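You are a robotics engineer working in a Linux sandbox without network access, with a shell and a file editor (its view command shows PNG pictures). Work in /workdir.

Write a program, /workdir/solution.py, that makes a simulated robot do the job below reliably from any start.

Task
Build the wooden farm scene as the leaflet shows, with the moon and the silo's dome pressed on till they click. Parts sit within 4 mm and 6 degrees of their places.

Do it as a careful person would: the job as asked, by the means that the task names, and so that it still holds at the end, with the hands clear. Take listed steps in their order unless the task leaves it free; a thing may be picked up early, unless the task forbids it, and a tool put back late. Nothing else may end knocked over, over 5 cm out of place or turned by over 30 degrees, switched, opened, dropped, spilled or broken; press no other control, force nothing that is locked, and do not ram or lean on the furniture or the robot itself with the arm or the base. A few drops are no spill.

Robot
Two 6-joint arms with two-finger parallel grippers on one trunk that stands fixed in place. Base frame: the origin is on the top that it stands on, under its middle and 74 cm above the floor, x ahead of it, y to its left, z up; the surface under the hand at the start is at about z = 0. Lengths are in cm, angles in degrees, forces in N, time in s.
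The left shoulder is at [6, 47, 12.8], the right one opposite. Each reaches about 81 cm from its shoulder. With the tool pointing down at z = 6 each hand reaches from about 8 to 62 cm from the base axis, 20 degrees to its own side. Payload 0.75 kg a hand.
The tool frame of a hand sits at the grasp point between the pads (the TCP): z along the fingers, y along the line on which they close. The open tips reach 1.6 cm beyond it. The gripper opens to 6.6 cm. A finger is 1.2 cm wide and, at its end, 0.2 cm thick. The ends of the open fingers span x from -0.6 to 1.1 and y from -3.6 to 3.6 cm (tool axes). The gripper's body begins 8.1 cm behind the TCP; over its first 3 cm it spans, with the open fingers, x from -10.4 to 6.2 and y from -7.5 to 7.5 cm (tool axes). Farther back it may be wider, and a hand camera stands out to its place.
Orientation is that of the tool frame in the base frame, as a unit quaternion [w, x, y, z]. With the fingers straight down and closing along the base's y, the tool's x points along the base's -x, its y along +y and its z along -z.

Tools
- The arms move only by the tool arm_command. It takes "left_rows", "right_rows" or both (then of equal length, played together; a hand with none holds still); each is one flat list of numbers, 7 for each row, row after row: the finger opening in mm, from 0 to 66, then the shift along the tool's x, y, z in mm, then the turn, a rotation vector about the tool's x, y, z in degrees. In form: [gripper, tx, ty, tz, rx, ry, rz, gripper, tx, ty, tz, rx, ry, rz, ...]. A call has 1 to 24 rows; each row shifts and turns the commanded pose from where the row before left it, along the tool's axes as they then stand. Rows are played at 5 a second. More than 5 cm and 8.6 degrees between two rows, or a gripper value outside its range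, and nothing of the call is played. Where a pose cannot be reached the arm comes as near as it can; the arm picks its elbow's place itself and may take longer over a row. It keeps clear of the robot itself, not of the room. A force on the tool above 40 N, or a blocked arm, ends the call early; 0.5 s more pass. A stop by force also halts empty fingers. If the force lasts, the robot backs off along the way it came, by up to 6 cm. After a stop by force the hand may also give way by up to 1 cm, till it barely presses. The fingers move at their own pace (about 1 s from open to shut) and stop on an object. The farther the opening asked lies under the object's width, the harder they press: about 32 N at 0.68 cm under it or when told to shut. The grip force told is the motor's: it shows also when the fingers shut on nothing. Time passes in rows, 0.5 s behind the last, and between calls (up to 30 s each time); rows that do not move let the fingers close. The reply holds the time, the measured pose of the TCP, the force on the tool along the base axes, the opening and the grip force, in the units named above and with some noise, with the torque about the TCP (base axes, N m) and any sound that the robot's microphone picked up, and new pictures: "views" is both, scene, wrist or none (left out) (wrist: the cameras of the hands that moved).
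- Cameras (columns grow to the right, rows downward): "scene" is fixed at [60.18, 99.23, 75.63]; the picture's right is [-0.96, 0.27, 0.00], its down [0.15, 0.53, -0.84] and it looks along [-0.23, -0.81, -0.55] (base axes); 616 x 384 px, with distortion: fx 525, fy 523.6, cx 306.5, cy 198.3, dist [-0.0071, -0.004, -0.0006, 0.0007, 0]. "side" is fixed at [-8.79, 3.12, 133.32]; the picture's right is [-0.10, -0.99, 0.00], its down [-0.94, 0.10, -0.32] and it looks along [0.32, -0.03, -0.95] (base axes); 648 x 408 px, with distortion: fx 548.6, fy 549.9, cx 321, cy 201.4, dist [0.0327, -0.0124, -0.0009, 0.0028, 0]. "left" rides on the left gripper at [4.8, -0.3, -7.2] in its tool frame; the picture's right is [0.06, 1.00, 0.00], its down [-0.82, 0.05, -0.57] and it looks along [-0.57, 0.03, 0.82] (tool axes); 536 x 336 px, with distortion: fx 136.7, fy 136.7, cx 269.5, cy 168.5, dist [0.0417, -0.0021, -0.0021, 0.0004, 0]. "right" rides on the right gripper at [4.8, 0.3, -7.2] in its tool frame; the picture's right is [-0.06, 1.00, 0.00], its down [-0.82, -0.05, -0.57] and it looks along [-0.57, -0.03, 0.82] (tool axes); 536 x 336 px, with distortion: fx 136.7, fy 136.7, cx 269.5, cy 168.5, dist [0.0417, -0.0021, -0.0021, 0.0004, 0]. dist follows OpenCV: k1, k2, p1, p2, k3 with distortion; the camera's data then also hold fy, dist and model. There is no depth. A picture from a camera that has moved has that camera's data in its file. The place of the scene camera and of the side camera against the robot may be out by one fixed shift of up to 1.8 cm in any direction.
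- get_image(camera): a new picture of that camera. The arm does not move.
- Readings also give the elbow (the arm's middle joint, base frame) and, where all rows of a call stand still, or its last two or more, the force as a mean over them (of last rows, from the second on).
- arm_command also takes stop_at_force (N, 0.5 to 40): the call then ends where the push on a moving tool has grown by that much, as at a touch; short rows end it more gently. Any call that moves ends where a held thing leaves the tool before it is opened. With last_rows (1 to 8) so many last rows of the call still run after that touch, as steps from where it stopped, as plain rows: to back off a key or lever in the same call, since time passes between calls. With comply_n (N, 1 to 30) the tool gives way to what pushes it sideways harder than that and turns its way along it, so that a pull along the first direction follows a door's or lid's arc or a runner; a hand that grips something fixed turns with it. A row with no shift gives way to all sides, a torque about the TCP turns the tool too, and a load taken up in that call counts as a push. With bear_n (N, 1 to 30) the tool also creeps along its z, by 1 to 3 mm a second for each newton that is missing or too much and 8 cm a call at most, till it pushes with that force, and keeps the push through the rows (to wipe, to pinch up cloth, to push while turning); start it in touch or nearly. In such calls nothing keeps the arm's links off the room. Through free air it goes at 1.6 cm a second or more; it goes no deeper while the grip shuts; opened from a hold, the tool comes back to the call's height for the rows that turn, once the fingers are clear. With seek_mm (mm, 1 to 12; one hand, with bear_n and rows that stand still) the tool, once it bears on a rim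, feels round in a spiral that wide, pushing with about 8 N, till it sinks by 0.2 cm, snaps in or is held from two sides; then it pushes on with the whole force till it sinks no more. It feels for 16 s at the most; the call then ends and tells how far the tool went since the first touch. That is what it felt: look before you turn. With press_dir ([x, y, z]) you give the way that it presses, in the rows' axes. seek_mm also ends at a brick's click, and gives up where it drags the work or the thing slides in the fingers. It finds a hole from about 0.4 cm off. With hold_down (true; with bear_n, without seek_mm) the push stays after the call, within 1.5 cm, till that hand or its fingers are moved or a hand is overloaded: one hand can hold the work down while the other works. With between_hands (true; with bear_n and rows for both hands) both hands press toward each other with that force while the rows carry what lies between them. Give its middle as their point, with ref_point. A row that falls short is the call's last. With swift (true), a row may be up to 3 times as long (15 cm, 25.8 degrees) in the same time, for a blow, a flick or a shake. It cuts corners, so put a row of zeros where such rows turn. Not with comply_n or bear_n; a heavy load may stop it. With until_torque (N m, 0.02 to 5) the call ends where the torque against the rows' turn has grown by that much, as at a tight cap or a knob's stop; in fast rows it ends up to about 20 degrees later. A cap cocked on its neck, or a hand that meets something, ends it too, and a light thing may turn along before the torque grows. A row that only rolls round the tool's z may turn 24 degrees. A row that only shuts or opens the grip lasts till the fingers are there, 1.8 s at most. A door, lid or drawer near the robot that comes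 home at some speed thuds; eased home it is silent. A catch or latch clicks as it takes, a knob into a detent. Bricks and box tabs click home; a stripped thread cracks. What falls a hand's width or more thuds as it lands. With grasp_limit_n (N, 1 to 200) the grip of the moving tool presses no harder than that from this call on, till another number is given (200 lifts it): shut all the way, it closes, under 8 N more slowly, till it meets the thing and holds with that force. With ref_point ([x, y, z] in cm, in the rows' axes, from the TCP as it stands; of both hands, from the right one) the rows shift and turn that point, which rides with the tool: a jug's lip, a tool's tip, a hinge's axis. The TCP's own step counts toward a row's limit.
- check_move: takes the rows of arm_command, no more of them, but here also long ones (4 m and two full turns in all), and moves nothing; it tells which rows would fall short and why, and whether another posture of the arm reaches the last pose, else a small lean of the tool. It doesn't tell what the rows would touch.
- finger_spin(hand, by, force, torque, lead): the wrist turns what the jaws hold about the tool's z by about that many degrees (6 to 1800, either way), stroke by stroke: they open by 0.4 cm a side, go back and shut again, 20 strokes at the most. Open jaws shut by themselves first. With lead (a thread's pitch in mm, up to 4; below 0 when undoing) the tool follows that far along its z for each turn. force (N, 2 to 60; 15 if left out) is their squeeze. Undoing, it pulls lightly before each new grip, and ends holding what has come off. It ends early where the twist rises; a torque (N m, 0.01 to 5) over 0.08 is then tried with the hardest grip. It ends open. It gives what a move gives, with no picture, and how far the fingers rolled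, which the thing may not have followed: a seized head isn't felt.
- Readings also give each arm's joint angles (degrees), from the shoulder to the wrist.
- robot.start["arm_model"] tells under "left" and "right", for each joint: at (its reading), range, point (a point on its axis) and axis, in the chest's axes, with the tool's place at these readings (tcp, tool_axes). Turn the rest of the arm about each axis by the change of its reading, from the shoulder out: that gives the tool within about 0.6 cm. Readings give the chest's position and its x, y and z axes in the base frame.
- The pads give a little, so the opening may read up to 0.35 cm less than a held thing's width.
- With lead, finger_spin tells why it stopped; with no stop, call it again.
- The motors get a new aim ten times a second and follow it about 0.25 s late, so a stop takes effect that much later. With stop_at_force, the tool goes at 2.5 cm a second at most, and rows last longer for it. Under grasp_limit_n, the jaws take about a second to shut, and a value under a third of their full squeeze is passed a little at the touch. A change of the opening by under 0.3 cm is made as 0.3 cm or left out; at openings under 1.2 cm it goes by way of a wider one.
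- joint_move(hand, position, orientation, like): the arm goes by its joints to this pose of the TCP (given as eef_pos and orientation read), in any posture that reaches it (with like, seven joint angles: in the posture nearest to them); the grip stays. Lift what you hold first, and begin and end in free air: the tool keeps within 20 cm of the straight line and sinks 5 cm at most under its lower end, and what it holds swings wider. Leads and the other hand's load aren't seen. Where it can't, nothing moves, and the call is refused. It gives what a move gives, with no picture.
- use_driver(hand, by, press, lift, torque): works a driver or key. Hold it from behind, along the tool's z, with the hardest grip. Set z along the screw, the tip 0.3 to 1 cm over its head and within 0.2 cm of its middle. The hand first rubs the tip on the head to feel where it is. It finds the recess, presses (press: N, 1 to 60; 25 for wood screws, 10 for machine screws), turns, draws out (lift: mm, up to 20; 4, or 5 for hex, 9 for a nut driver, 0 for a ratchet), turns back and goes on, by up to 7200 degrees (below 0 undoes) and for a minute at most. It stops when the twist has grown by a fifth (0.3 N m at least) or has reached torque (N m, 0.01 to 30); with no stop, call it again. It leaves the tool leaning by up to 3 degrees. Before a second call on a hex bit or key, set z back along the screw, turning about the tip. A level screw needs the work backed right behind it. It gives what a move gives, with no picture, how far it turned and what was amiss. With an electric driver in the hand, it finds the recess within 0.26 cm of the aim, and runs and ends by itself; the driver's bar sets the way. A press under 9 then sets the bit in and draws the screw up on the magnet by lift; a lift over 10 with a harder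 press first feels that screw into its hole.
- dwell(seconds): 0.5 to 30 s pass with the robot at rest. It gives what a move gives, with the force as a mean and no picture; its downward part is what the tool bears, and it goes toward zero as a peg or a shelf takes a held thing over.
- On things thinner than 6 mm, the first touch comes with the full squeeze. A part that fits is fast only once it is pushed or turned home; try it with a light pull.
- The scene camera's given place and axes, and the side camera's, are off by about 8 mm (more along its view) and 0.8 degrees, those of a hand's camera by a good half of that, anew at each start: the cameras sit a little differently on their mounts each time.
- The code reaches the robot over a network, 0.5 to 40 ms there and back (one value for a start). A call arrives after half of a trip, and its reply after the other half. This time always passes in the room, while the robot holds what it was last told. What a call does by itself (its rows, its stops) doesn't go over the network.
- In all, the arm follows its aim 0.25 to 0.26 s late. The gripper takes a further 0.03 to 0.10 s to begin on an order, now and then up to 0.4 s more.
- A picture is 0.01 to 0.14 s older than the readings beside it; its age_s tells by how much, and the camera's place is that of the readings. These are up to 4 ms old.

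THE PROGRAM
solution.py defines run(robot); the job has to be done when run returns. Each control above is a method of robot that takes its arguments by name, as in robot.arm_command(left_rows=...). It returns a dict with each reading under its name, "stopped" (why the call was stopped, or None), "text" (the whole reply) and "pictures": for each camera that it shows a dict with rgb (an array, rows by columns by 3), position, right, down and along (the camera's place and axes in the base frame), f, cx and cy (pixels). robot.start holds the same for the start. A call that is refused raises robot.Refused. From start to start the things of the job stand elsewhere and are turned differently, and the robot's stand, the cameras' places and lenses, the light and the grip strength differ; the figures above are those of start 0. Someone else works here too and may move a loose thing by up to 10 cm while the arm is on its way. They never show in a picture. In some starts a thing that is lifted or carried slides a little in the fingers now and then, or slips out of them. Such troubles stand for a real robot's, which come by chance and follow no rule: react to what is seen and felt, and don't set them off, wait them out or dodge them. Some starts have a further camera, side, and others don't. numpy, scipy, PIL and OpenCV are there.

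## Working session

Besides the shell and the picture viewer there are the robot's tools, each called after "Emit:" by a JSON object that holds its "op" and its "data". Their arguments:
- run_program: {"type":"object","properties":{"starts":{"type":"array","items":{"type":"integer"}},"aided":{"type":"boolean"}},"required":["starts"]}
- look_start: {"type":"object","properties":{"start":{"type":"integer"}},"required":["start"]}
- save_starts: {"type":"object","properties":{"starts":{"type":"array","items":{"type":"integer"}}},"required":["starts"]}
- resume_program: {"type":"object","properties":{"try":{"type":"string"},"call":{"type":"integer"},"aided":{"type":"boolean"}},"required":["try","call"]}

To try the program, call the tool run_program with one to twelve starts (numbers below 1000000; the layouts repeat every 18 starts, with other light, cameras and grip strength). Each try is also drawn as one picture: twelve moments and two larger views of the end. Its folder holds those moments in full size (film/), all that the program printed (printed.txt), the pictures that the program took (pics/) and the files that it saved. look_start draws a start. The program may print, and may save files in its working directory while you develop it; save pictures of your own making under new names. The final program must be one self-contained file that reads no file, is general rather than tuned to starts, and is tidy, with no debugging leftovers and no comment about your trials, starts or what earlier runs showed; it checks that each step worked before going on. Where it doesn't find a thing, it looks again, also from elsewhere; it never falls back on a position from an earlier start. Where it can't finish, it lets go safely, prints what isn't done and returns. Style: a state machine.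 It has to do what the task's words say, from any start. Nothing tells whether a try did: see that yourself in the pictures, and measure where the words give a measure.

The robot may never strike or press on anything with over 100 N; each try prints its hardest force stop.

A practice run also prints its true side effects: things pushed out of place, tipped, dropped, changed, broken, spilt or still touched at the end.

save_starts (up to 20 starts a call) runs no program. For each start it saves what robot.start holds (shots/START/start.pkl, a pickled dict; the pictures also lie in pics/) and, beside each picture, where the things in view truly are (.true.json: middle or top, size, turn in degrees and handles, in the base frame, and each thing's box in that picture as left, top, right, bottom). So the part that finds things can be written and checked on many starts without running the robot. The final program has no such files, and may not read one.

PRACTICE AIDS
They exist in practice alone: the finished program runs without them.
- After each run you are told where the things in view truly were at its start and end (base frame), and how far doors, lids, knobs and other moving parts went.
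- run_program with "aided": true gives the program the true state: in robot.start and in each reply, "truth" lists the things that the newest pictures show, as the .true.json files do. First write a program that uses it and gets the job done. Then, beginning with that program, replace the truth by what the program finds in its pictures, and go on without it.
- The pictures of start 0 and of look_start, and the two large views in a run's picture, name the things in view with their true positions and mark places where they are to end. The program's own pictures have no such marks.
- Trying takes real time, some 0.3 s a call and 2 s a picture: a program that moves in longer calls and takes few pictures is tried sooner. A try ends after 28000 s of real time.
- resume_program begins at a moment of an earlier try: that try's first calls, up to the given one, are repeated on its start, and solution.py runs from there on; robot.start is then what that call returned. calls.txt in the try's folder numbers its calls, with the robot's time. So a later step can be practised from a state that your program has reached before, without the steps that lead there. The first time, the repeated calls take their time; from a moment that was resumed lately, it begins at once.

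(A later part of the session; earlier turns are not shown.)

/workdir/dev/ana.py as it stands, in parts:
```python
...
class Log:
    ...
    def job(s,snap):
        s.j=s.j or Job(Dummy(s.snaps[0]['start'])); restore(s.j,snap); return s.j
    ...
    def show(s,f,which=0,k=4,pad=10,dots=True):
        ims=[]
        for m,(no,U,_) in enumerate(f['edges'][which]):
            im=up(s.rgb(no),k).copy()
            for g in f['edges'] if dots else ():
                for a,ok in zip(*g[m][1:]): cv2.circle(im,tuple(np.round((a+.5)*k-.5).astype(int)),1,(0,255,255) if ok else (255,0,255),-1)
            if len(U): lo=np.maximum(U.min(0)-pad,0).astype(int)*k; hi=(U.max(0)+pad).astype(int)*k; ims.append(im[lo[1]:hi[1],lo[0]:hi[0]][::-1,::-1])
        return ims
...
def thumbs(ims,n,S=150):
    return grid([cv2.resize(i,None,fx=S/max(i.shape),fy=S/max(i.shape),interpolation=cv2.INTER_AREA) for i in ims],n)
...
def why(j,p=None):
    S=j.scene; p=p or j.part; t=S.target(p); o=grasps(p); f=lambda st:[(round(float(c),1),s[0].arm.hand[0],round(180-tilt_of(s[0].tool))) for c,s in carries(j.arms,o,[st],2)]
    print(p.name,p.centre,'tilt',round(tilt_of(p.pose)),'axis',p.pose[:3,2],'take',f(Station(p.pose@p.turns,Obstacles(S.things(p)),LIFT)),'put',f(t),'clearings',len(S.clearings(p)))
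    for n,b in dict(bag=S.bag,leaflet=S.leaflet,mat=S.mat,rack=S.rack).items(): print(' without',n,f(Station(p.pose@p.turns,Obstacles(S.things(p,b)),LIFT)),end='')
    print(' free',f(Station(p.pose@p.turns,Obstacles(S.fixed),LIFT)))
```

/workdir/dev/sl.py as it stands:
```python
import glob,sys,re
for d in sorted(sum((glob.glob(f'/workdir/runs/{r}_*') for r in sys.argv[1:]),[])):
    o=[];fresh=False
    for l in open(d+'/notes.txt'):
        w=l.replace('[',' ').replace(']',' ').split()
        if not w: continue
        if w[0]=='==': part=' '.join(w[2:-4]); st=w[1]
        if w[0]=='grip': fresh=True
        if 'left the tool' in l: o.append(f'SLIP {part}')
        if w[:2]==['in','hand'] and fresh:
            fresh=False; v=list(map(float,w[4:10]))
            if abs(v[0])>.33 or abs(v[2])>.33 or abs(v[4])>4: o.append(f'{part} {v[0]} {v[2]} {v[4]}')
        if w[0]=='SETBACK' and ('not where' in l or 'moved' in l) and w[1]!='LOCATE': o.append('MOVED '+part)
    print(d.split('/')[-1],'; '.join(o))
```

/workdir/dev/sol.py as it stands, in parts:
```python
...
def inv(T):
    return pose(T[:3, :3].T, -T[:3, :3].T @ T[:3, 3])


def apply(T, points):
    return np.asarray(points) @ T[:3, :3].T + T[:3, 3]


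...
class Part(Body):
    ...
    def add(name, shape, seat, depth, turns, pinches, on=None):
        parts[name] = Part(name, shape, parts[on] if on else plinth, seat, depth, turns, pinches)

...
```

Emit:
{"op": "run_program", "data": {"starts": [81,82,83,84,85,86,87,88,89,90,91,92]}}

```text
start 81: the program ran to its end; ended at 1841 s after 1392 calls; force stops 0; side effects: none; picture: runs/040_start81/film.png
truly, at the start (base frame, cm): farm plinth middle [40.9, -3.5, 2.5], turned -175.0 degrees; night sky panel middle [51.6, 25.0, 8.4], turned -90.0 degrees; wide hill middle [44.5, 25.0, 5.3], turned -90.0 degrees; dark green hill middle [38.0, 31.5, 3.7], turned -90.0 degrees; ploughed hill middle [38.0, 18.5, 3.4], turned -90.0 degrees; picket fence middle [31.5, 31.0, 2.6], turned -90.0 degrees; picket fence middle [31.5, 20.0, 2.6], turned -90.0 degrees; wooden cow middle [25.0, 25.4, 3.0], turned -90.0 degrees; tall fir middle [47.9, -19.8, 5.0], turned 77.0 degrees; short fir middle [51.3, -40.9, 4.0], turned -124.0 degrees; short fir middle [53.5, -30.8, 4.0], turned 140.0 degrees; autumn tree middle [40.5, -39.0, 3.3], turned 57.0 degrees; wooden barn middle [41.5, -22.0, 2.8], turned -90.0 degrees; barn roof middle [33.0, -22.0, 2.1], turned -90.0 degrees; wooden house middle [34.8, -27.9, 3.0], turned 4.0 degrees; house roof middle [19.7, -27.9, 1.8], turned 82.0 degrees
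truly, at the end (base frame, cm): farm plinth middle [33.5, -1.2, 2.5], turned -95.0 degrees; night sky panel middle [41.0, -1.8, 9.7], turned -95.0 degrees; wide hill middle [38.8, -1.6, 6.6], turned -95.0 degrees; dark green hill middle [37.2, 4.0, 5.0], turned -95.0 degrees; ploughed hill middle [36.3, -7.0, 4.7], turned -95.0 degrees; picket fence middle [26.6, 6.9, 3.9], turned -94.0 degrees; picket fence middle [25.3, -8.0, 3.9], turned -95.0 degrees; wooden cow middle [26.4, -0.3, 4.3], turned -94.0 degrees; tall fir middle [33.3, -11.2, 6.3], turned 15.0 degrees; short fir middle [28.1, -10.8, 5.3], turned -82.0 degrees; short fir middle [29.7, 9.2, 5.3], turned 93.0 degrees; autumn tree middle [29.8, -2.1, 4.5], turned -54.0 degrees; wooden barn middle [33.2, 5.1, 5.4], turned -95.0 degrees; barn roof middle [33.2, 5.1, 8.3], turned -96.0 degrees; wooden house middle [31.7, -6.3, 5.6], turned -95.0 degrees; house roof middle [31.7, -6.2, 8.7], turned 85.0 degrees

start 82: the program ran to its end; ended at 1964 s after 1516 calls; force stops 0; side effects: none; picture: runs/040_start82/film.png
truly, at the start (base frame, cm): farm plinth middle [35.0, 3.0, 2.5], turned -90.0 degrees; night sky panel middle [51.6, 30.0, 8.4], turned -90.0 degrees; wide hill middle [44.5, 30.0, 5.3], turned -90.0 degrees; dark green hill middle [38.0, 36.5, 3.7], turned -90.0 degrees; ploughed hill middle [38.0, 23.5, 3.4], turned -90.0 degrees; picket fence middle [31.5, 36.0, 2.6], turned -90.0 degrees; picket fence middle [31.5, 25.0, 2.6], turned -90.0 degrees; wooden cow middle [25.0, 30.4, 3.0], turned -90.0 degrees; tall fir middle [50.0, -5.0, 5.0], turned 71.0 degrees; short fir middle [40.5, -33.4, 4.0], turned 156.0 degrees; short fir middle [62.7, -31.4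, 1.2], turned 67.0 degrees; autumn tree middle [48.8, -34.1, 3.3], turned 120.0 degrees; wooden barn middle [52.5, 13.0, 2.8], turned 161.0 degrees; barn roof middle [33.0, -17.0, 2.1], turned -90.0 degrees; wooden house middle [34.0, -34.7, 3.0], turned 53.0 degrees; house roof middle [19.2, -22.8, 1.7], turned 90.0 degrees
truly, at the end (base frame, cm): farm plinth middle [34.9, 3.0, 2.5], turned -90.0 degrees; night sky panel middle [42.3, 3.0, 9.7], turned -90.0 degrees; wide hill middle [40.2, 3.0, 6.6], turned -90.0 degrees; dark green hill middle [38.1, 8.5, 5.0], turned -90.0 degrees; ploughed hill middle [38.1, -2.5, 4.7], turned -90.0 degrees; picket fence middle [27.3, 10.5, 3.9], turned 91.0 degrees; picket fence middle [27.3, -4.5, 3.9], turned -90.0 degrees; wooden cow middle [27.7, 3.4, 4.3], turned -90.0 degrees; tall fir middle [35.5, -7.0, 6.3], turned 19.0 degrees; short fir middle [30.3, 13.0, 5.3], turned -87.0 degrees; short fir middle [30.3, -7.0, 5.3], turned 148.0 degrees; autumn tree middle [31.3, 1.8, 4.5], turned 105.0 degrees; wooden barn middle [34.1, 9.2, 5.4], turned -90.0 degrees; barn roof middle [34.1, 9.2, 8.3], turned -91.0 degrees; wooden house middle [33.5, -2.2, 5.6], turned -90.0 degrees; house roof middle [33.5, -2.2, 8.7], turned 90.0 degrees

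start 83: the program ran to its end; ended at 1983 s after 1494 calls; force stops 0; side effects: none; picture: runs/040_start83/film.png
truly, at the start (base frame, cm): farm plinth middle [35.0, 3.0, 2.5], turned -90.0 degrees; night sky panel middle [51.6, 30.0, 8.4], turned -90.0 degrees; wide hill middle [44.5, 30.0, 5.3], turned -90.0 degrees; dark green hill middle [38.0, 36.5, 3.7], turned -90.0 degrees; ploughed hill middle [38.0, 23.5, 3.4], turned -90.0 degrees; picket fence middle [31.5, 36.0, 2.6], turned -90.0 degrees; picket fence middle [31.5, 25.0, 2.6], turned -90.0 degrees; wooden cow middle [25.0, 30.4, 3.0], turned -90.0 degrees; tall fir middle [51.7, 3.7, 5.0], turned -118.0 degrees; short fir middle [44.7, -22.8, 4.0], turned -164.0 degrees; short fir middle [47.1, -31.6, 4.0], turned -123.0 degrees; autumn tree middle [53.4, -35.3, 3.3], turned -54.0 degrees; wooden barn middle [38.1, -18.6, 2.8], turned -47.0 degrees; barn roof middle [13.0, -25.7, 1.5], turned -66.0 degrees; wooden house middle [40.4, -28.0, 3.0], turned 29.0 degrees; house roof middle [33.0, -25.5, 2.1], turned -90.0 degrees
truly, at the end (base frame, cm): farm plinth middle [34.8, 2.9, 2.5], turned -90.0 degrees; night sky panel middle [42.3, 2.9, 9.7], turned -90.0 degrees; wide hill middle [40.1, 3.0, 6.6], turned -90.0 degrees; dark green hill middle [38.0, 8.4, 5.0], turned -89.0 degrees; ploughed hill middle [38.1, -2.5, 4.7], turned -90.0 degrees; picket fence middle [27.2, 10.3, 3.9], turned -90.0 degrees; picket fence middle [27.3, -4.7, 3.9], turned -89.0 degrees; wooden cow middle [27.7, 3.2, 4.3], turned -90.0 degrees; tall fir middle [35.5, -7.0, 6.3], turned 174.0 degrees; short fir middle [30.2, 12.9, 5.3], turned -121.0 degrees; short fir middle [30.3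, -7.1, 5.3], turned -83.0 degrees; autumn tree middle [31.2, 1.7, 4.5], turned -118.0 degrees; wooden barn middle [34.0, 9.1, 5.4], turned -89.0 degrees; barn roof middle [34.0, 9.1, 8.3], turned 91.0 degrees; wooden house middle [33.5, -2.3, 5.6], turned -90.0 degrees; house roof middle [33.5, -2.3, 8.7], turned 89.0 degrees

start 84: the program ran to its end; ended at 1926 s after 1457 calls; force stops 0; side effects: none; picture: runs/040_start84/film.png
truly, at the start (base frame, cm): farm plinth middle [35.0, -2.0, 2.5], turned -90.0 degrees; night sky panel middle [51.6, 25.0, 8.4], turned -90.0 degrees; wide hill middle [44.5, 25.0, 5.3], turned -90.0 degrees; dark green hill middle [38.0, 31.5, 3.7], turned -90.0 degrees; ploughed hill middle [38.0, 18.5, 3.4], turned -90.0 degrees; picket fence middle [31.5, 31.0, 2.6], turned -90.0 degrees; picket fence middle [31.5, 20.0, 2.6], turned -90.0 degrees; wooden cow middle [25.0, 25.4, 3.0], turned -90.0 degrees; tall fir middle [48.6, 0.7, 5.0], turned 174.0 degrees; short fir middle [55.9, -32.6, 3.4], turned -163.0 degrees; short fir middle [45.8, -29.5, 4.0], turned 87.0 degrees; autumn tree middle [41.8, -24.1, 3.3], turned -9.0 degrees; wooden barn middle [33.8, -22.4, 2.8], turned 162.0 degrees; barn roof middle [32.6, -30.2, 2.1], turned -3.0 degrees; wooden house middle [49.6, -40.8, 3.0], turned 114.0 degrees; house roof middle [18.3, -26.4, 1.8], turned 140.0 degrees
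truly, at the end (base frame, cm): farm plinth middle [35.0, -2.0, 2.5], turned -90.0 degrees; night sky panel middle [42.5, -2.0, 9.7], turned -90.0 degrees; wide hill middle [40.3, -2.0, 6.6], turned -90.0 degrees; dark green hill middle [38.2, 3.5, 5.0], turned -90.0 degrees; ploughed hill middle [38.2, -7.5, 4.7], turned -90.0 degrees; picket fence middle [27.4, 5.5, 3.9], turned 90.0 degrees; picket fence middle [27.4, -9.5, 3.9], turned -90.0 degrees; wooden cow middle [27.8, -1.7, 4.3], turned -90.0 degrees; tall fir middle [35.6, -12.0, 6.3], turned 111.0 degrees; short fir middle [30.4, 8.0, 5.3], turned 146.0 degrees; short fir middle [30.4, -12.0, 5.3], turned 145.0 degrees; autumn tree middle [31.4, -3.2, 4.5], turned -39.0 degrees; wooden barn middle [34.2, 4.2, 5.4], turned -90.0 degrees; barn roof middle [34.2, 4.3, 8.3], turned 90.0 degrees; wooden house middle [33.6, -7.2, 5.6], turned -90.0 degrees; house roof middle [33.6, -7.2, 8.7], turned 90.0 degrees

start 85: the program ran to its end; ended at 1757 s after 1361 calls; force stops 0; side effects: none; picture: runs/040_start85/film.png
truly, at the start (base frame, cm): farm plinth middle [35.0, 3.0, 2.5], turned -90.0 degrees; night sky panel middle [51.6, 30.0, 8.4], turned -90.0 degrees; wide hill middle [44.5, 30.0, 5.3], turned -90.0 degrees; dark green hill middle [38.0, 36.5, 3.7], turned -90.0 degrees; ploughed hill middle [38.0, 23.5, 3.4], turned -90.0 degrees; picket fence middle [31.5, 36.0, 2.6], turned -90.0 degrees; picket fence middle [31.5, 25.0, 2.6], turned -90.0 degrees; wooden cow middle [25.0, 30.4, 3.0], turned -90.0 degrees; tall fir middle [48.3, -15.6, 5.0], turned 35.0 degrees; short fir middle [36.0, -33.0, 4.0], turned -86.0 degrees; short fir middle [48.0, -29.5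, 4.0], turned -5.0 degrees; autumn tree middle [40.9, -36.5, 3.3], turned 167.0 degrees; wooden barn middle [49.4, 9.4, 2.8], turned 143.0 degrees; barn roof middle [29.6, -35.1, 2.1], turned 174.0 degrees; wooden house middle [55.6, -32.6, 2.9], turned 133.0 degrees; house roof middle [32.4, -21.9, 2.1], turned -150.0 degrees
truly, at the end (base frame, cm): farm plinth middle [34.9, 3.0, 2.5], turned -90.0 degrees; night sky panel middle [42.3, 3.0, 9.7], turned -90.0 degrees; wide hill middle [40.2, 3.0, 6.6], turned -90.0 degrees; dark green hill middle [38.1, 8.5, 5.0], turned -90.0 degrees; ploughed hill middle [38.1, -2.5, 4.7], turned -90.0 degrees; picket fence middle [27.3, 10.4, 3.9], turned -90.0 degrees; picket fence middle [27.3, -4.5, 3.9], turned 90.0 degrees; wooden cow middle [27.7, 3.3, 4.3], turned -90.0 degrees; tall fir middle [35.5, -7.0, 6.3], turned 57.0 degrees; short fir middle [30.3, 13.0, 5.3], turned 2.0 degrees; short fir middle [30.3, -7.0, 5.3], turned 34.0 degrees; autumn tree middle [31.3, 1.8, 4.5], turned -152.0 degrees; wooden barn middle [34.1, 9.2, 5.4], turned -90.0 degrees; barn roof middle [34.1, 9.2, 8.3], turned -91.0 degrees; wooden house middle [33.5, -2.2, 5.6], turned -90.0 degrees; house roof middle [33.5, -2.3, 8.7], turned -90.0 degrees

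start 86: the program ran to its end; ended at 1958 s after 1484 calls; force stops 0; side effects: none; picture: runs/040_start86/film.png
truly, at the start (base frame, cm): farm plinth middle [38.2, 2.9, 2.5], turned -5.0 degrees; night sky panel middle [51.6, 30.0, 8.4], turned -90.0 degrees; wide hill middle [44.5, 30.0, 5.3], turned -90.0 degrees; dark green hill middle [38.0, 36.5, 3.7], turned -90.0 degrees; ploughed hill middle [38.0, 23.5, 3.4], turned -90.0 degrees; picket fence middle [31.5, 36.0, 2.6], turned -90.0 degrees; picket fence middle [31.5, 25.0, 2.6], turned -90.0 degrees; wooden cow middle [25.0, 30.4, 3.0], turned -90.0 degrees; tall fir middle [46.7, -16.3, 5.0], turned 118.0 degrees; short fir middle [51.4, -19.4, 4.0], turned -153.0 degrees; short fir middle [50.4, -31.8, 4.0], turned -134.0 degrees; autumn tree middle [52.2, -36.7, 3.3], turned -136.0 degrees; wooden barn middle [41.1, -14.7, 2.8], turned -60.0 degrees; barn roof middle [32.9, -15.6, 2.1], turned -27.0 degrees; wooden house middle [37.5, -33.5, 3.0], turned 162.0 degrees; house roof middle [26.4, -25.9, 2.1], turned -110.0 degrees
truly, at the end (base frame, cm): farm plinth middle [31.5, 1.8, 2.5], turned -90.0 degrees; night sky panel middle [38.9, 1.8, 9.7], turned -90.0 degrees; wide hill middle [36.8, 1.8, 6.6], turned -90.0 degrees; dark green hill middle [34.7, 7.3, 5.0], turned -90.0 degrees; ploughed hill middle [34.7, -3.7, 4.7], turned -90.0 degrees; picket fence middle [23.9, 9.2, 3.9], turned 90.0 degrees; picket fence middle [23.9, -5.8, 3.9], turned -90.0 degrees; wooden cow middle [24.3, 2.1, 4.3], turned -90.0 degrees; tall fir middle [32.1, -8.2, 6.3], turned 77.0 degrees; short fir middle [26.9, -8.2, 5.3], turned -114.0 degrees; short fir middle [26.9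, 11.8, 5.3], turned -55.0 degrees; autumn tree middle [27.9, 0.6, 4.5], turned -76.0 degrees; wooden barn middle [30.7, 8.0, 5.4], turned -90.0 degrees; barn roof middle [30.7, 8.0, 8.3], turned 90.0 degrees; wooden house middle [30.1, -3.4, 5.6], turned -90.0 degrees; house roof middle [30.1, -3.4, 8.7], turned -91.0 degrees

start 87: the program ran to its end; ended at 2217 s after 1617 calls; force stops 0; side effects: none; picture: runs/040_start87/film.png
truly, at the start (base frame, cm): farm plinth middle [38.2, 1.9, 2.5], turned 100.0 degrees; night sky panel middle [51.6, 30.0, 8.4], turned -90.0 degrees; wide hill middle [44.5, 30.0, 5.3], turned -90.0 degrees; dark green hill middle [38.0, 36.5, 3.7], turned -90.0 degrees; ploughed hill middle [38.0, 23.5, 3.4], turned -90.0 degrees; picket fence middle [31.5, 36.0, 2.6], turned -90.0 degrees; picket fence middle [31.5, 25.0, 2.6], turned -90.0 degrees; wooden cow middle [25.0, 30.4, 3.0], turned -90.0 degrees; tall fir middle [53.8, -4.1, 5.0], turned 135.0 degrees; short fir middle [37.5, -23.1, 4.0], turned -179.0 degrees; short fir middle [54.3, -21.4, 4.0], turned 60.0 degrees; autumn tree middle [54.5, -36.2, 3.3], turned -114.0 degrees; wooden barn middle [41.5, -17.0, 2.8], turned -90.0 degrees; barn roof middle [32.5, -35.3, 2.1], turned 68.0 degrees; wooden house middle [44.5, -27.2, 3.0], turned 42.0 degrees; house roof middle [13.2, -19.4, 1.5], turned -90.0 degrees
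truly, at the end (base frame, cm): farm plinth middle [32.6, 1.9, 2.5], turned -94.0 degrees; night sky panel middle [40.1, 1.4, 9.7], turned -94.0 degrees; wide hill middle [37.9, 1.5, 6.6], turned -94.0 degrees; dark green hill middle [36.2, 7.1, 5.0], turned -94.0 degrees; ploughed hill middle [35.5, -3.8, 4.7], turned -94.0 degrees; picket fence middle [25.6, 9.9, 3.9], turned 86.0 degrees; picket fence middle [24.6, -5.1, 3.9], turned -94.0 degrees; wooden cow middle [25.5, 2.7, 4.3], turned -94.0 degrees; tall fir middle [32.6, -8.1, 6.3], turned 97.0 degrees; short fir middle [28.7, 12.2, 5.3], turned 98.0 degrees; short fir middle [27.4, -7.8, 5.3], turned 66.0 degrees; autumn tree middle [29.0, 0.9, 4.5], turned -63.0 degrees; wooden barn middle [32.2, 8.1, 5.4], turned -94.0 degrees; barn roof middle [32.2, 8.1, 8.3], turned 86.0 degrees; wooden house middle [30.9, -3.2, 5.6], turned -94.0 degrees; house roof middle [30.9, -3.2, 8.7], turned -95.0 degrees

start 88: the program ran to its end; ended at 2039 s after 1513 calls; force stops 0; side effects: none; picture: runs/040_start88/film.png
truly, at the start (base frame, cm): farm plinth middle [35.0, 3.0, 2.5], turned -90.0 degrees; night sky panel middle [51.6, 30.0, 8.4], turned -90.0 degrees; wide hill middle [44.5, 30.0, 5.3], turned -90.0 degrees; dark green hill middle [38.0, 36.5, 3.7], turned -90.0 degrees; ploughed hill middle [38.0, 23.5, 3.4], turned -90.0 degrees; picket fence middle [31.5, 36.0, 2.6], turned -90.0 degrees; picket fence middle [31.5, 25.0, 2.6], turned -90.0 degrees; wooden cow middle [25.0, 30.4, 3.0], turned -90.0 degrees; tall fir middle [45.5, -17.8, 5.0], turned 72.0 degrees; short fir middle [35.3, -31.2, 4.0], turned 34.0 degrees; short fir middle [55.8, -28.3, 3.4],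 turned -98.0 degrees; autumn tree middle [47.7, -31.8, 3.3], turned -90.0 degrees; wooden barn middle [49.0, 8.7, 2.8], turned 136.0 degrees; barn roof middle [32.6, -22.7, 2.1], turned -112.0 degrees; wooden house middle [46.3, -24.2, 3.0], turned 151.0 degrees; house roof middle [28.2, -31.4, 2.1], turned -137.0 degrees
truly, at the end (base frame, cm): farm plinth middle [29.0, 4.2, 2.5], turned -92.0 degrees; night sky panel middle [36.5, 3.9, 9.7], turned -93.0 degrees; wide hill middle [34.3, 3.9, 6.6], turned -92.0 degrees; dark green hill middle [32.5, 9.5, 5.0], turned -92.0 degrees; ploughed hill middle [32.0, -1.5, 4.7], turned -92.0 degrees; picket fence middle [21.7, 12.0, 3.9], turned 88.0 degrees; picket fence middle [21.1, -3.1, 3.9], turned -92.0 degrees; wooden cow middle [21.8, 4.8, 4.3], turned -92.0 degrees; tall fir middle [29.2, -5.9, 6.3], turned 123.0 degrees; short fir middle [24.8, 14.3, 5.3], turned -49.0 degrees; short fir middle [24.0, -5.6, 5.3], turned -58.0 degrees; autumn tree middle [25.4, 3.1, 4.5], turned 148.0 degrees; wooden barn middle [28.5, 10.4, 5.4], turned -92.0 degrees; barn roof middle [28.5, 10.3, 8.3], turned -92.0 degrees; wooden house middle [27.4, -1.0, 5.6], turned -93.0 degrees; house roof middle [27.4, -1.0, 8.7], turned -93.0 degrees

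start 89: the program ran to its end; ended at 1913 s after 1386 calls; force stops 0; side effects: none; picture: runs/040_start89/film.png
truly, at the start (base frame, cm): farm plinth middle [37.0, 1.8, 2.5], turned 14.0 degrees; night sky panel middle [51.6, 30.0, 8.4], turned -90.0 degrees; wide hill middle [44.5, 30.0, 5.3], turned -90.0 degrees; dark green hill middle [38.0, 36.5, 3.7], turned -90.0 degrees; ploughed hill middle [38.0, 23.5, 3.4], turned -90.0 degrees; picket fence middle [31.5, 36.0, 2.6], turned -90.0 degrees; picket fence middle [31.5, 25.0, 2.6], turned -90.0 degrees; wooden cow middle [25.0, 30.4, 3.0], turned -90.0 degrees; tall fir middle [45.8, -16.5, 5.0], turned 175.0 degrees; short fir middle [35.2, -26.3, 4.0], turned 37.0 degrees; short fir middle [50.5, -21.4, 4.0], turned 8.0 degrees; autumn tree middle [42.7, -31.4, 3.3], turned 3.0 degrees; wooden barn middle [41.5, -17.0, 2.8], turned -90.0 degrees; barn roof middle [33.0, -15.0, 2.1], turned 176.0 degrees; wooden house middle [54.0, -33.1, 3.0], turned -18.0 degrees; house roof middle [32.5, -32.0, 2.1], turned 83.0 degrees
truly, at the end (base frame, cm): farm plinth middle [32.1, 1.0, 2.5], turned -89.0 degrees; night sky panel middle [39.5, 1.1, 9.7], turned -89.0 degrees; wide hill middle [37.4, 1.1, 6.6], turned -89.0 degrees; dark green hill middle [35.2, 6.5, 5.0], turned -89.0 degrees; ploughed hill middle [35.4, -4.4, 4.7], turned -89.0 degrees; picket fence middle [24.4, 8.4, 3.9], turned -89.0 degrees; picket fence middle [24.6, -6.6, 3.9], turned -89.0 degrees; wooden cow middle [24.9, 1.3, 4.3], turned -89.0 degrees; tall fir middle [32.8, -9.0, 6.3], turned 180.0 degrees; short fir middle [27.4, 11.0, 5.3], turned -40.0 degrees; short fir middle [27.6, -9.1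, 5.3], turned 49.0 degrees; autumn tree middle [28.5, -0.2, 4.5], turned -60.0 degrees; wooden barn middle [31.2, 7.2, 5.4], turned -89.0 degrees; barn roof middle [31.2, 7.2, 8.3], turned -89.0 degrees; wooden house middle [30.7, -4.2, 5.6], turned -89.0 degrees; house roof middle [30.7, -4.3, 8.7], turned 91.0 degrees

start 90: the program ran to its end; ended at 2138 s after 1670 calls; force stops 0; side effects: none; picture: runs/040_start90/film.png
truly, at the start (base frame, cm): farm plinth middle [30.0, -2.0, 2.5], turned -90.0 degrees; night sky panel middle [46.6, 25.0, 8.4], turned -90.0 degrees; wide hill middle [39.5, 25.0, 5.3], turned -90.0 degrees; dark green hill middle [33.0, 31.5, 3.7], turned -90.0 degrees; ploughed hill middle [33.0, 18.5, 3.4], turned -90.0 degrees; picket fence middle [26.5, 31.0, 2.6], turned -90.0 degrees; picket fence middle [26.5, 20.0, 2.6], turned -90.0 degrees; wooden cow middle [20.0, 25.4, 3.0], turned -90.0 degrees; tall fir middle [46.6, -12.7, 5.0], turned 48.0 degrees; short fir middle [42.6, -41.9, 4.0], turned 111.0 degrees; short fir middle [33.8, -35.8, 4.0], turned 10.0 degrees; autumn tree middle [52.7, -31.8, 1.1], turned 115.0 degrees; wooden barn middle [44.3, -1.8, 2.8], turned -126.0 degrees; barn roof middle [28.0, -22.0, 2.1], turned -90.0 degrees; wooden house middle [41.1, -24.8, 3.0], turned -169.0 degrees; house roof middle [22.0, -30.6, 2.1], turned -144.0 degrees
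truly, at the end (base frame, cm): farm plinth middle [29.8, -2.0, 2.5], turned -91.0 degrees; night sky panel middle [37.2, -2.1, 9.7], turned -91.0 degrees; wide hill middle [35.1, -2.1, 6.6], turned -91.0 degrees; dark green hill middle [33.1, 3.5, 5.0], turned -90.0 degrees; ploughed hill middle [33.0, -7.5, 4.7], turned -91.0 degrees; picket fence middle [22.3, 5.6, 3.9], turned -90.0 degrees; picket fence middle [22.1, -9.5, 3.9], turned -91.0 degrees; wooden cow middle [22.6, -1.6, 4.3], turned -91.0 degrees; tall fir middle [30.3, -12.0, 6.3], turned -6.0 degrees; short fir middle [25.1, -11.9, 5.3], turned -165.0 degrees; short fir middle [25.3, 8.1, 5.3], turned -175.0 degrees; autumn tree middle [26.2, -3.2, 4.5], turned 102.0 degrees; wooden barn middle [29.1, 4.2, 5.4], turned -91.0 degrees; barn roof middle [29.1, 4.2, 8.3], turned -92.0 degrees; wooden house middle [28.4, -7.2, 5.6], turned -91.0 degrees; house roof middle [28.4, -7.2, 8.7], turned -92.0 degrees

start 91: the program ran to its end; ended at 1944 s after 1461 calls; force stops 0; side effects: none; picture: runs/040_start91/film.png
truly, at the start (base frame, cm): farm plinth middle [35.0, 3.0, 2.5], turned -90.0 degrees; night sky panel middle [51.6, 30.0, 8.4], turned -90.0 degrees; wide hill middle [44.5, 30.0, 5.3], turned -90.0 degrees; dark green hill middle [38.0, 36.5, 3.7], turned -90.0 degrees; ploughed hill middle [38.0, 23.5, 3.4], turned -90.0 degrees; picket fence middle [31.5, 36.0, 2.6], turned -90.0 degrees; picket fence middle [31.5, 25.0, 2.6], turned -90.0 degrees; wooden cow middle [25.0, 30.4, 3.0], turned -90.0 degrees; tall fir middle [51.4, -7.1, 5.0], turned 158.0 degrees; short fir middle [54.8, -36.4, 4.0], turned -83.0 degrees; short fir middle [42.4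, -23.1, 4.0], turned -75.0 degrees; autumn tree middle [44.2, -36.6, 3.3], turned -132.0 degrees; wooden barn middle [37.4, -17.2, 2.8], turned -78.0 degrees; barn roof middle [28.9, -36.5, 2.1], turned 80.0 degrees; wooden house middle [55.8, -30.9, 2.9], turned 100.0 degrees; house roof middle [31.1, -28.4, 2.1], turned 6.0 degrees
truly, at the end (base frame, cm): farm plinth middle [35.0, 3.0, 2.5], turned -90.0 degrees; night sky panel middle [42.4, 3.0, 9.7], turned -90.0 degrees; wide hill middle [40.3, 3.0, 6.6], turned -90.0 degrees; dark green hill middle [38.2, 8.5, 5.0], turned -90.0 degrees; ploughed hill middle [38.2, -2.5, 4.7], turned -90.0 degrees; picket fence middle [27.4, 10.5, 3.9], turned -90.0 degrees; picket fence middle [27.4, -4.5, 3.9], turned -90.0 degrees; wooden cow middle [27.8, 3.4, 4.3], turned -90.0 degrees; tall fir middle [35.6, -7.0, 6.3], turned 106.0 degrees; short fir middle [30.4, 13.0, 5.3], turned -2.0 degrees; short fir middle [30.4, -7.0, 5.3], turned -37.0 degrees; autumn tree middle [31.4, 1.8, 4.5], turned -70.0 degrees; wooden barn middle [34.2, 9.2, 5.4], turned -90.0 degrees; barn roof middle [34.2, 9.3, 8.3], turned -91.0 degrees; wooden house middle [33.6, -2.2, 5.6], turned -90.0 degrees; house roof middle [33.6, -2.2, 8.7], turned 90.0 degrees

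start 92: the program ran to its end; ended at 1842 s after 1409 calls; force stops 0; side effects: none; picture: runs/040_start92/film.png
truly, at the start (base frame, cm): farm plinth middle [35.0, 3.0, 2.5], turned -90.0 degrees; night sky panel middle [51.6, 30.0, 8.4], turned -90.0 degrees; wide hill middle [44.5, 30.0, 5.3], turned -90.0 degrees; dark green hill middle [38.0, 36.5, 3.7], turned -90.0 degrees; ploughed hill middle [38.0, 23.5, 3.4], turned -90.0 degrees; picket fence middle [31.5, 36.0, 2.6], turned -90.0 degrees; picket fence middle [31.5, 25.0, 2.6], turned -90.0 degrees; wooden cow middle [25.0, 30.4, 3.0], turned -90.0 degrees; tall fir middle [48.5, -13.2, 5.0], turned -15.0 degrees; short fir middle [46.4, -24.4, 4.0], turned 150.0 degrees; short fir middle [45.9, -28.9, 4.0], turned 116.0 degrees; autumn tree middle [40.7, -30.9, 3.3], turned -13.0 degrees; wooden barn middle [36.3, -18.7, 2.8], turned 75.0 degrees; barn roof middle [16.2, -18.3, 1.5], turned -118.0 degrees; wooden house middle [40.0, -36.7, 3.0], turned 1.0 degrees; house roof middle [33.0, -25.5, 2.1], turned -90.0 degrees
truly, at the end (base frame, cm): farm plinth middle [35.0, 3.0, 2.5], turned -90.0 degrees; night sky panel middle [42.4, 2.9, 9.7], turned -90.0 degrees; wide hill middle [40.3, 2.9, 6.6], turned -90.0 degrees; dark green hill middle [38.2, 8.4, 5.0], turned -90.0 degrees; ploughed hill middle [38.2, -2.5, 4.7], turned -90.0 degrees; picket fence middle [27.4, 10.5, 3.9], turned -90.0 degrees; picket fence middle [27.4, -4.6, 3.9], turned -90.0 degrees; wooden cow middle [27.8, 3.3, 4.3], turned -90.0 degrees; tall fir middle [35.6, -7.1, 6.3], turned -21.0 degrees; short fir middle [30.3, -7.1, 5.3], turned -171.0 degrees; short fir middle [30.4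, 13.0, 5.3], turned 4.0 degrees; autumn tree middle [31.4, 1.8, 4.5], turned -22.0 degrees; wooden barn middle [34.2, 9.1, 5.4], turned -90.0 degrees; barn roof middle [34.2, 9.1, 8.3], turned -90.0 degrees; wooden house middle [33.6, -2.2, 5.6], turned -91.0 degrees; house roof middle [33.6, -2.2, 8.7], turned 89.0 degrees
```

```bash
cd /workdir/dev; ./b 040; cat ../runs/040*/printed.txt | head; python3 sl.py 040 2>&1 | tail -40
```

```text
040_start81 <97 NB tow right 28 28 0> sky:l1 moo:r1 wh:l1(0.91 0.26 0.76) ph:lr1 gh:l1 hou:r1 sil:r1 bar:r2 <680 LOCATE house roof the house roof is not where it was> hrf:r2 dom:r1(0.89 0.07 4.77) <823 NB snap -2.10 20.20> dom:r0 <855 STOPPED 872 stopped in row 2 (right hand): the held thing left the too> <855 PICK barn roof the right arm was stopped on its way> brf:r1 tfr:r1 lfr:r1 rfr:r1 at:r1 cow:l1(0.65 0.21 2.86) lfe:l1 <1344 NB hard route right> rfe:l1 calls 1390
040_start82 sky:l3 moo:r1 wh:l1 ph:lr1 gh:l1(0.81 0.21 0.84) hou:r1 sil:r1 bar:l1 hrf:r2 dom:r2(0.81 0.05 4.50) <880 NB snap -1.80 19.10> dom:r0(0.75 0.17 3.83) brf:r3 tfr:r1 lfr:r2 rfr:aside rfr:r1 at:r1 cow:l1 lfe:l1 rfe:l2 calls 1514
040_start83 <105 NB hard route right> sky:l1 moo:r8 wh:l1 ph:lr1 gh:l1 hou:r1 sil:r1 bar:r2 hrf:r1 dom:r1 <895 NB snap -1.10 17.00> dom:r0 brf:r1 tfr:r1 lfr:r3(0.54 0.14 4.11) rfr:r1 at:r1 cow:l2(0.69 0.17 3.23) lfe:l1 rfe:l1 calls 1492
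040_start84 tfr:aside sky:l1 moo:aside moo:r2(0.74 0.11 3.54) wh:l1 ph:lr1 gh:l1 hou:r1 sil:r1 bar:r1 hrf:r1 dom:r1 <858 NB snap -1.80 15.00> dom:r0(0.80 0.29 0.41) brf:r1 tfr:r1 lfr:r1 rfr:r1 <1163 NB not in 0.43 0.62 0.05 0.24 10.86> at:r2 cow:l1 lfe:l2 rfe:l2 calls 1455
040_start85 sky:l2 moo:r1 wh:l1 ph:lr1 gh:l1 hou:r1 sil:r1 bar:l1 hrf:r1 dom:r1(0.81 0.16 3.15) <775 NB snap -2.00 16.40> dom:r0(0.73 0.25 1.60) brf:r1 tfr:r2 lfr:r2 rfr:r2 at:r1 cow:l1 lfe:l1 rfe:l1 calls 1359
040_start86 <100 NB tow left 28 28 0> bar:aside sky:l1 moo:r3(0.85 0.05 3.36) wh:l1 ph:lr1 gh:l1 hou:r1 sil:r1 bar:l1 <753 LOCATE house roof the house roof is not where it was> hrf:r1 dom:r1 <879 NB snap -0.30 12.30> dom:r0 brf:r1 tfr:r1(0.77 0.27 3.78) lfr:r4 rfr:r1 at:r1 cow:l1 lfe:l1 rfe:l3 calls 1482
040_start87 ?autumn tree 0.59 29 54.2 -37.02 0.34 1 <172 NB tow right 45 45 0> sky:l1 moo:r1 wh:l1 ph:lr1 <542 NB not in 0.12 0.19 0.59 0.67 7.26> gh:l3(0.73 0.63 7.42) <599 CHECK green hill the green hill does not sit right> gh:l2 hou:r1 sil:r1 bar:r2 hrf:r1 dom:r1(0.87 0.06 3.46) <990 NB snap -1.40 17.20> dom:r0(0.78 0.09 4.40) brf:r1 tfr:r1 lfr:r1 rfr:r1 <1296 NB not in 0.26 0.8 0.07 0.28 12.59> at:r5 cow:l2 lfe:l1 rfe:l1 calls 1615
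040_start88 bar:aside <232 INSERT sky the plinth has moved> sky:l1 moo:aside moo:l1(0.77 0.09 3.07) wh:l1 ph:lr1 gh:l1 hou:r1 sil:r1 bar:l2 hrf:r2 dom:r1(0.85 0.14 3.83) <939 NB snap -1.10 16.40> dom:r0(0.72 0.07 4.20) brf:r1 tfr:r1 lfr:r2 rfr:r1 at:r1 cow:l1 lfe:l1 rfe:l2 calls 1511
040_start89 ?silo 0.50 25 57.28 -10.7 0.89 89 <152 NB tow left 32 32 0> <201 PLAN silo no hand can bring the silo to its place> <209 PLAN silo no hand can bring the silo to its place> <217 PLAN silo no hand can bring the silo to its place> <225 PLAN silo no hand can bring the silo to its place> <233 PLAN silo no hand can bring the silo to its place> <241 PLAN silo no hand can bring the silo to its place> <241 SKIP silo> sky:l1 moo:r2(0.76 0.06 3.61) <428 NB not in 0.12 0.14 0.71 0.83 5.34> wh:l3 ph:lr1 gh:l1 hou:r2 bar:r1 hrf:r2 brf:r2 tfr:r2 lfr:r1 rfr:r1 at:r1 cow:l1(0.64 0.19 3.05) lfe:l1 rfe:l1 <1365 NB final dome 0.27 2.00 3.44 -40.45 10.4 -73.26 -69.64 78.91> calls 1384
040_start90 bar:aside sky:l4 moo:r3 wh:l1 <453 NB not in 0.75 0.18 -0.06 0.78 0.53> <453 NB not in 0.76 0.15 -0.09 0.77 0.61> <453 NB not in 0.77 0.2 -0.12 0.77 1.14> <453 NB not in 0.81 0.18 -0.1 0.82 1.36> <453 NB not in 0.78 0.14 -0.02 0.83 0.99> <453 NB not in 0.77 0.18 -0.08 0.80 0.53> <453 NB not in 0.86 0.24 -0.08 0.86 1.49> <453 NB not in 0.81 0.33 0.67 1.39 8.12> ph:lr11 gh:l2 hou:r1 sil:r1 bar:l1 <917 LOCATE house roof the house roof is not where it was> hrf:r1 dom:r1(0.83 0.10 3.24) <1044 NB snap -1.50 18.90> dom:r0 brf:r1 tfr:r1 lfr:r1 rfr:r2 at:aside at:l1 cow:l1 lfe:l3 rfe:l1 calls 1668
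040_start91 sky:l2 moo:r1 wh:l1 ph:lr1 gh:l1 hou:aside hou:r1 sil:r1 bar:r2 hrf:r1 dom:r2(0.86 0.02 4.45) <829 NB snap -2.20 23.20> dom:r0 brf:r2 tfr:r1 lfr:r1 rfr:r1 at:r2(0.85 0.29 1.59) cow:l4 lfe:l2(0.77 0.20 3.69) rfe:l1 calls 1459
040_start92 sky:l3 <199 PICK moon the moon is not where it was> <205 LOCATE moon the moon is not where it was> moo:r1(0.77 0.07 3.49) wh:l1 <418 NB not in 0.52 0.31 -0.11 0.57 2.78> ph:lr2 gh:l1 hou:r1 sil:r1 bar:r1 hrf:r1 dom:r3 <857 NB snap -0.90 10.50> dom:r0 brf:l1 tfr:r1 lfr:r1 rfr:r1 at:r1 cow:l1 lfe:l1 rfe:l1 calls 1407
040_start81 SLIP barn roof
040_start82 
040_start83 barn roof -0.23 0.48 0.44
040_start84 
040_start85 
040_start86 barn roof 0.12 0.43 0.4
040_start87 
040_start88 MOVED sky; barn -0.04 0.53 -0.43
040_start89 
040_start90 moon -0.26 0.06 6.27; barn roof 0.36 1.36 0.79
040_start91 
040_start92 MOVED moon
```

```bash
cd /workdir/dev; cat ana.py; ./w 040_start89 0 260 'stick|pq|tow' 150 | head -90
```

```text
"""offline analysis of harness logs"""
from util import *
exec(open('/workdir/dev/sol.py').read()+open('/workdir/dev/H.py').read())
class Dummy:
    Refused=OSError
    def __init__(s,st): s.start=st
    def joint_move(s,**k): pass
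class Log:
    def __init__(s,pat=''):
        s.dir=sorted(glob.glob(f'/workdir/runs/{pat}*'))[-1]; vars(s).update(pickle.load(open(s.dir+'/log.pkl','rb'))); s.j=None
        if 'pics' not in vars(s): s.pics=sum((pickle.load(open(f,'rb')) for f in sorted(glob.glob(s.dir+'/log0*.pkl'))),[])
    def job(s,snap):
        s.j=s.j or Job(Dummy(s.snaps[0]['start'])); restore(s.j,snap); return s.j
    def rgb(s,k): return cv2.imdecode(s.pics[k]['pic']['rgb'],1)
    def view(s,k):
        p=s.pics[k]; j=s.job(p['snap']); v=j.rig.view(j.rig.arms[p['hand']],{**p['pic'],'rgb':s.rgb(k)}); v.no=k%len(s.pics); return v
    def show(s,f,which=0,k=4,pad=10,dots=True):
        ims=[]
        for m,(no,U,_) in enumerate(f['edges'][which]):
            im=up(s.rgb(no),k).copy()
            for g in f['edges'] if dots else ():
                for a,ok in zip(*g[m][1:]): cv2.circle(im,tuple(np.round((a+.5)*k-.5).astype(int)),1,(0,255,255) if ok else (255,0,255),-1)
            if len(U): lo=np.maximum(U.min(0)-pad,0).astype(int)*k; hi=(U.max(0)+pad).astype(int)*k; ims.append(im[lo[1]:hi[1],lo[0]:hi[0]][::-1,::-1])
        return ims
    def trace(s,a=0,b=1e9):
        for m in s.moves:
            if a<=m[1]<=b:
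                if m[0]=='move': print(m[1],m[2][:3],m[3][0],'b' if m[4] else ' ',*[f'{x:5.2f}' for x in m[5]],'|',*[f'{x:3.0f}' for x in m[7]],'|',*([f'{x:5.2f}' for x in m[9][:3]]+[f'{x:4.1f}' for x in m[9][3:]] if m[9] is not None else []))
def thumbs(ims,n,S=150):
    return grid([cv2.resize(i,None,fx=S/max(i.shape),fy=S/max(i.shape),interpolation=cv2.INTER_AREA) for i in ims],n)
def ortho(L,f,T=None,x=(-3,3),z=(-.5,5),y=-.3,k=50,which=0):
    """front view of the fitted part in each picture of fit f"""
    T=f['poses'][which] if T is None else T; X,Z=np.meshgrid(np.arange(*x,1/k),np.arange(z[1],z[0],-1/k)); ims=[]
    for no,*_ in f['edges'][which]:
        v=L.view(no)
        if unit(T[:3,3]-v.pose[:3,3])@T[:3,1]<.25: continue
        im=(255*(sample(L.rgb(no),v.project(apply(T,np.dstack([X,X*0+y,Z]))))/255)**.6).astype('u1')
        im[(abs(X-X.round())<.5/k)&(abs(Z*10-(Z*10).round())<5/k)|(abs(Z-Z.round())<.5/k)&(abs(X*10-(X*10).round())<5/k)]=(255,255,0); ims.append(im)
    return ims
def why(j,p=None):
    S=j.scene; p=p or j.part; t=S.target(p); o=grasps(p); f=lambda st:[(round(float(c),1),s[0].arm.hand[0],round(180-tilt_of(s[0].tool))) for c,s in carries(j.arms,o,[st],2)]
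    print(p.name,p.centre,'tilt',round(tilt_of(p.pose)),'axis',p.pose[:3,2],'take',f(Station(p.pose@p.turns,Obstacles(S.things(p)),LIFT)),'put',f(t),'clearings',len(S.clearings(p)))
    for n,b in dict(bag=S.bag,leaflet=S.leaflet,mat=S.mat,rack=S.rack).items(): print(' without',n,f(Station(p.pose@p.turns,Obstacles(S.things(p,b)),LIFT)),end='')
    print(' free',f(Station(p.pose@p.turns,Obstacles(S.fixed),LIFT)))
== CALIBRATE None call 2
misses 0.14 4
misses 0.15 8
rack 0.67 8
misses 0.24 12
misses 0.23 16
rack 0.67 16
== SURVEY None call 57
found left fir 0.87 9 [36.25 -26. 0.65] 0
found tall fir 0.84 9 [46.8 -16.19 0.54] 0
found barn roof 0.84 9 [34.07 -14.72 0.51] 1
found autumn tree 0.81 9 [43.92 -31.13 0.51] 0
found right fir 0.81 9 [51.57 -21.26 0.47] 1
found house roof 0.81 9 [33.58 -31.68 0.59] 1
found barn 0.79 9 [42.52 -16.74 0.5] 0
found dome 0.76 9 [16.51 -20.56 -0.05] 2
found house 0.66 25 [55.05 -32.93 0.59] 0
found moon 0.66 25 [26.93 -38.21 0.12] 9
found silo 0.50 25 [57.28 -10.7 0.89] 89
== CHOOSE None call 152
== TURN None call 152
NB tow left 32 32 0
plinth 0.94 0.94 [-0.05 -0.08 0.05 -0.01 0.1 -0.1]
grip 5.65 [0.07 0.22 -0.01 0.35 0.01 0.14]
plinth 0.96 0.96 [0.06 -0.18 -0.02 0.04 -0.03 0.53]
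== CHOOSE None call 193
== LOCATE silo call 193
located 0.57 [0.11 -0.17 -0.17 -0.23 0.53 0.35]
== PLAN silo call 201
SETBACK PLAN silo no hand can bring the silo to its place 
== RECOVER silo call 201
plinth 0.79 0.79 [0. -0.14 -0. -0.07 0.11 0.07]
== LOCATE silo call 203
located 0.60 [-0.09 0.12 0.11 0.98 2.51 0.27]
== PLAN silo call 209
SETBACK PLAN silo no hand can bring the silo to its place 
== RECOVER silo call 209
plinth 0.81 0.81 [-0.06 0.05 -0. 0.01 -0.08 -0.01]
== LOCATE silo call 211
located 0.55 [0.12 0.22 -0.14 0.23 -0.06 -0.11]
== PLAN silo call 217
SETBACK PLAN silo no hand can bring the silo to its place 
== RECOVER silo call 217
plinth 0.81 0.81 [0.01 -0. 0. 0.01 0. -0.09]
== LOCATE silo call 219
located 0.50 [-0.02 -0.08 0.04 -0.29 -1.05 0.14]
== PLAN silo call 225
SETBACK PLAN silo no hand can bring the silo to its place 
== RECOVER silo call 225
plinth 0.77 0.77 [-0.09 0.01 -0. 0.01 -0. -0.04]
== LOCATE silo call 227
located 0.53 [-0.14 -0.15 0.22 1.97 0.95 0.67]
== PLAN silo call 233
SETBACK PLAN silo no hand can bring the silo to its place 
== RECOVER silo call 233
plinth 0.80 0.80 [0.11 -0.02 0.01 -0.02 -0.02 0.11]
== LOCATE silo call 235
located 0.54 [-0.01 -0.03 0.01 -2.54 1.54 -1.33]
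== PLAN silo call 241
SETBACK PLAN silo no hand can bring the silo to its place 
SKIP silo
== CHOOSE silo call 241
== LOCATE sky call 241
located 0.86 [-0.09 0.03 -0.03 0.3 0.13 0.11]
== PLAN sky call 250
plan left left False 1.34 (0, 0, 13.8)
== PICK sky call 250
again 0.88 116.90 128.00 [0.02 -0.01 -0.02 -0.02 0.03 -0.]
grip 0.52 [-0.06 0.01 0.14 0.07 0.07 -0.01]
```

```bash
cd /workdir; ls runs/040_start89 runs/040_start89/film | head -40; python3 -c "
from PIL import Image
import glob
for f in sorted(glob.glob('runs/040_start89/film/*'))[-3:]: print(f,Image.open(f).size)"
```

```text
runs/040_start89:
calls.txt
film
film.png
log.pkl
log0000.pkl
log0150.pkl
notes.txt
pics
printed.txt
solution.py

runs/040_start89/film:
00_0s.png
01_57s.png
02_90s.png
03_150s.png
04_286s.png
05_470s.png
06_646s.png
07_937s.png
08_1096s.png
09_1348s.png
10_1575s.png
11_1913s.png
runs/040_start89/film/09_1348s.png (640, 400)
runs/040_start89/film/10_1575s.png (640, 400)
runs/040_start89/film/11_1913s.png (640, 400)
```

```bash
cd /workdir/dev; cat > x.py <<'E'
from ana import *
L=Log('040_start89')
F=[f for f in L.fits if 193<f['calls']<=235 and f['by'] in('refind','<genexpr>')]
seen=set(); ims=[]
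for f in F:
    if f['calls'] in seen: continue
    seen.add(f['calls']); ims+=L.show(f,pad=35)
cv2.imwrite('/tmp/a.png',thumbs(ims[:8],4,240)[...,::-1])
j=L.job([s for s in L.snaps if s['state']=='PLAN'][0]); why(j)
print(apply(inv(j.scene.rack.pose),j.part.centre))
E
python3 x.py; cat util.py | head -30
```

```text
silo [57.43 -7.52  0.77] tilt 89 axis [0.01 1.   0.01] take [] put [(0.7, 'l', 9), (0.7, 'l', 9)] clearings 360
 without bag [] without leaflet [] without mat [] without rack [] free [(3.4, 'r', 37), (3.6, 'r', 46)]
[37.87 11.83  0.73]
import numpy as np, cv2, pickle, json, glob
def load_start(s): return pickle.load(open(f'/workdir/shots/{s}/start.pkl','rb'))
def K(p): return np.array([[p['f'],0,p['cx']],[0,p.get('fy',p['f']),p['cy']],[0,0,1.]])
def Rc(p): return np.array([p['right'],p['down'],p['along']]).T
def ray(p,uv):
    x=cv2.undistortPoints(np.array(uv,float).reshape(-1,1,2),K(p),np.array(p['dist'],float)).reshape(-1,2)
    d=np.c_[x,np.ones(len(x))]@Rc(p).T
    return d/np.linalg.norm(d,axis=1)[:,None]
def onz(p,uv,z):
    d=ray(p,uv); o=np.array(p['position']); return o+d*((z-o[2])/d[:,2])[:,None]
def tri(obs):
    A=np.zeros((3,3));b=np.zeros(3)
    for p,uv in obs:
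        d=ray(p,uv)[0];M=np.eye(3)-np.outer(d,d);A+=M;b+=M@np.array(p['position'])
    return np.linalg.solve(A,b)
def truth(s):
    seen={}
    for f in sorted(glob.glob(f'/workdir/shots/{s}/pics/*.true.json')):
        for t in json.load(open(f))['things']:
            seen[(t['name'],tuple(t['centre']))]=t
    return list(seen.values())
def save(name,rgb): cv2.imwrite(name,np.ascontiguousarray(rgb[...,::-1]))
def up(im,k): return cv2.resize(im,None,fx=k,fy=k,interpolation=cv2.INTER_CUBIC)
def grid(ims,n):
    h=max(i.shape[0] for i in ims); w=max(i.shape[1] for i in ims)
    ims=[np.pad(i,((0,h-i.shape[0]),(0,w-i.shape[1]),(0,0))) for i in ims]
    while len(ims)%n: ims.append(np.zeros_like(ims[0]))
    return np.vstack([np.hstack(ims[i:i+n]) for i in range(0,len(ims),n)])
def plot(xys,W=230,H=200,eq=False):
    im=np.full((H,W,3),255,'u1'); A=np.vstack([np.c_[x,y] for x,y in xys]); lo,hi=A.min(0),A.max(0)+1e-9
```

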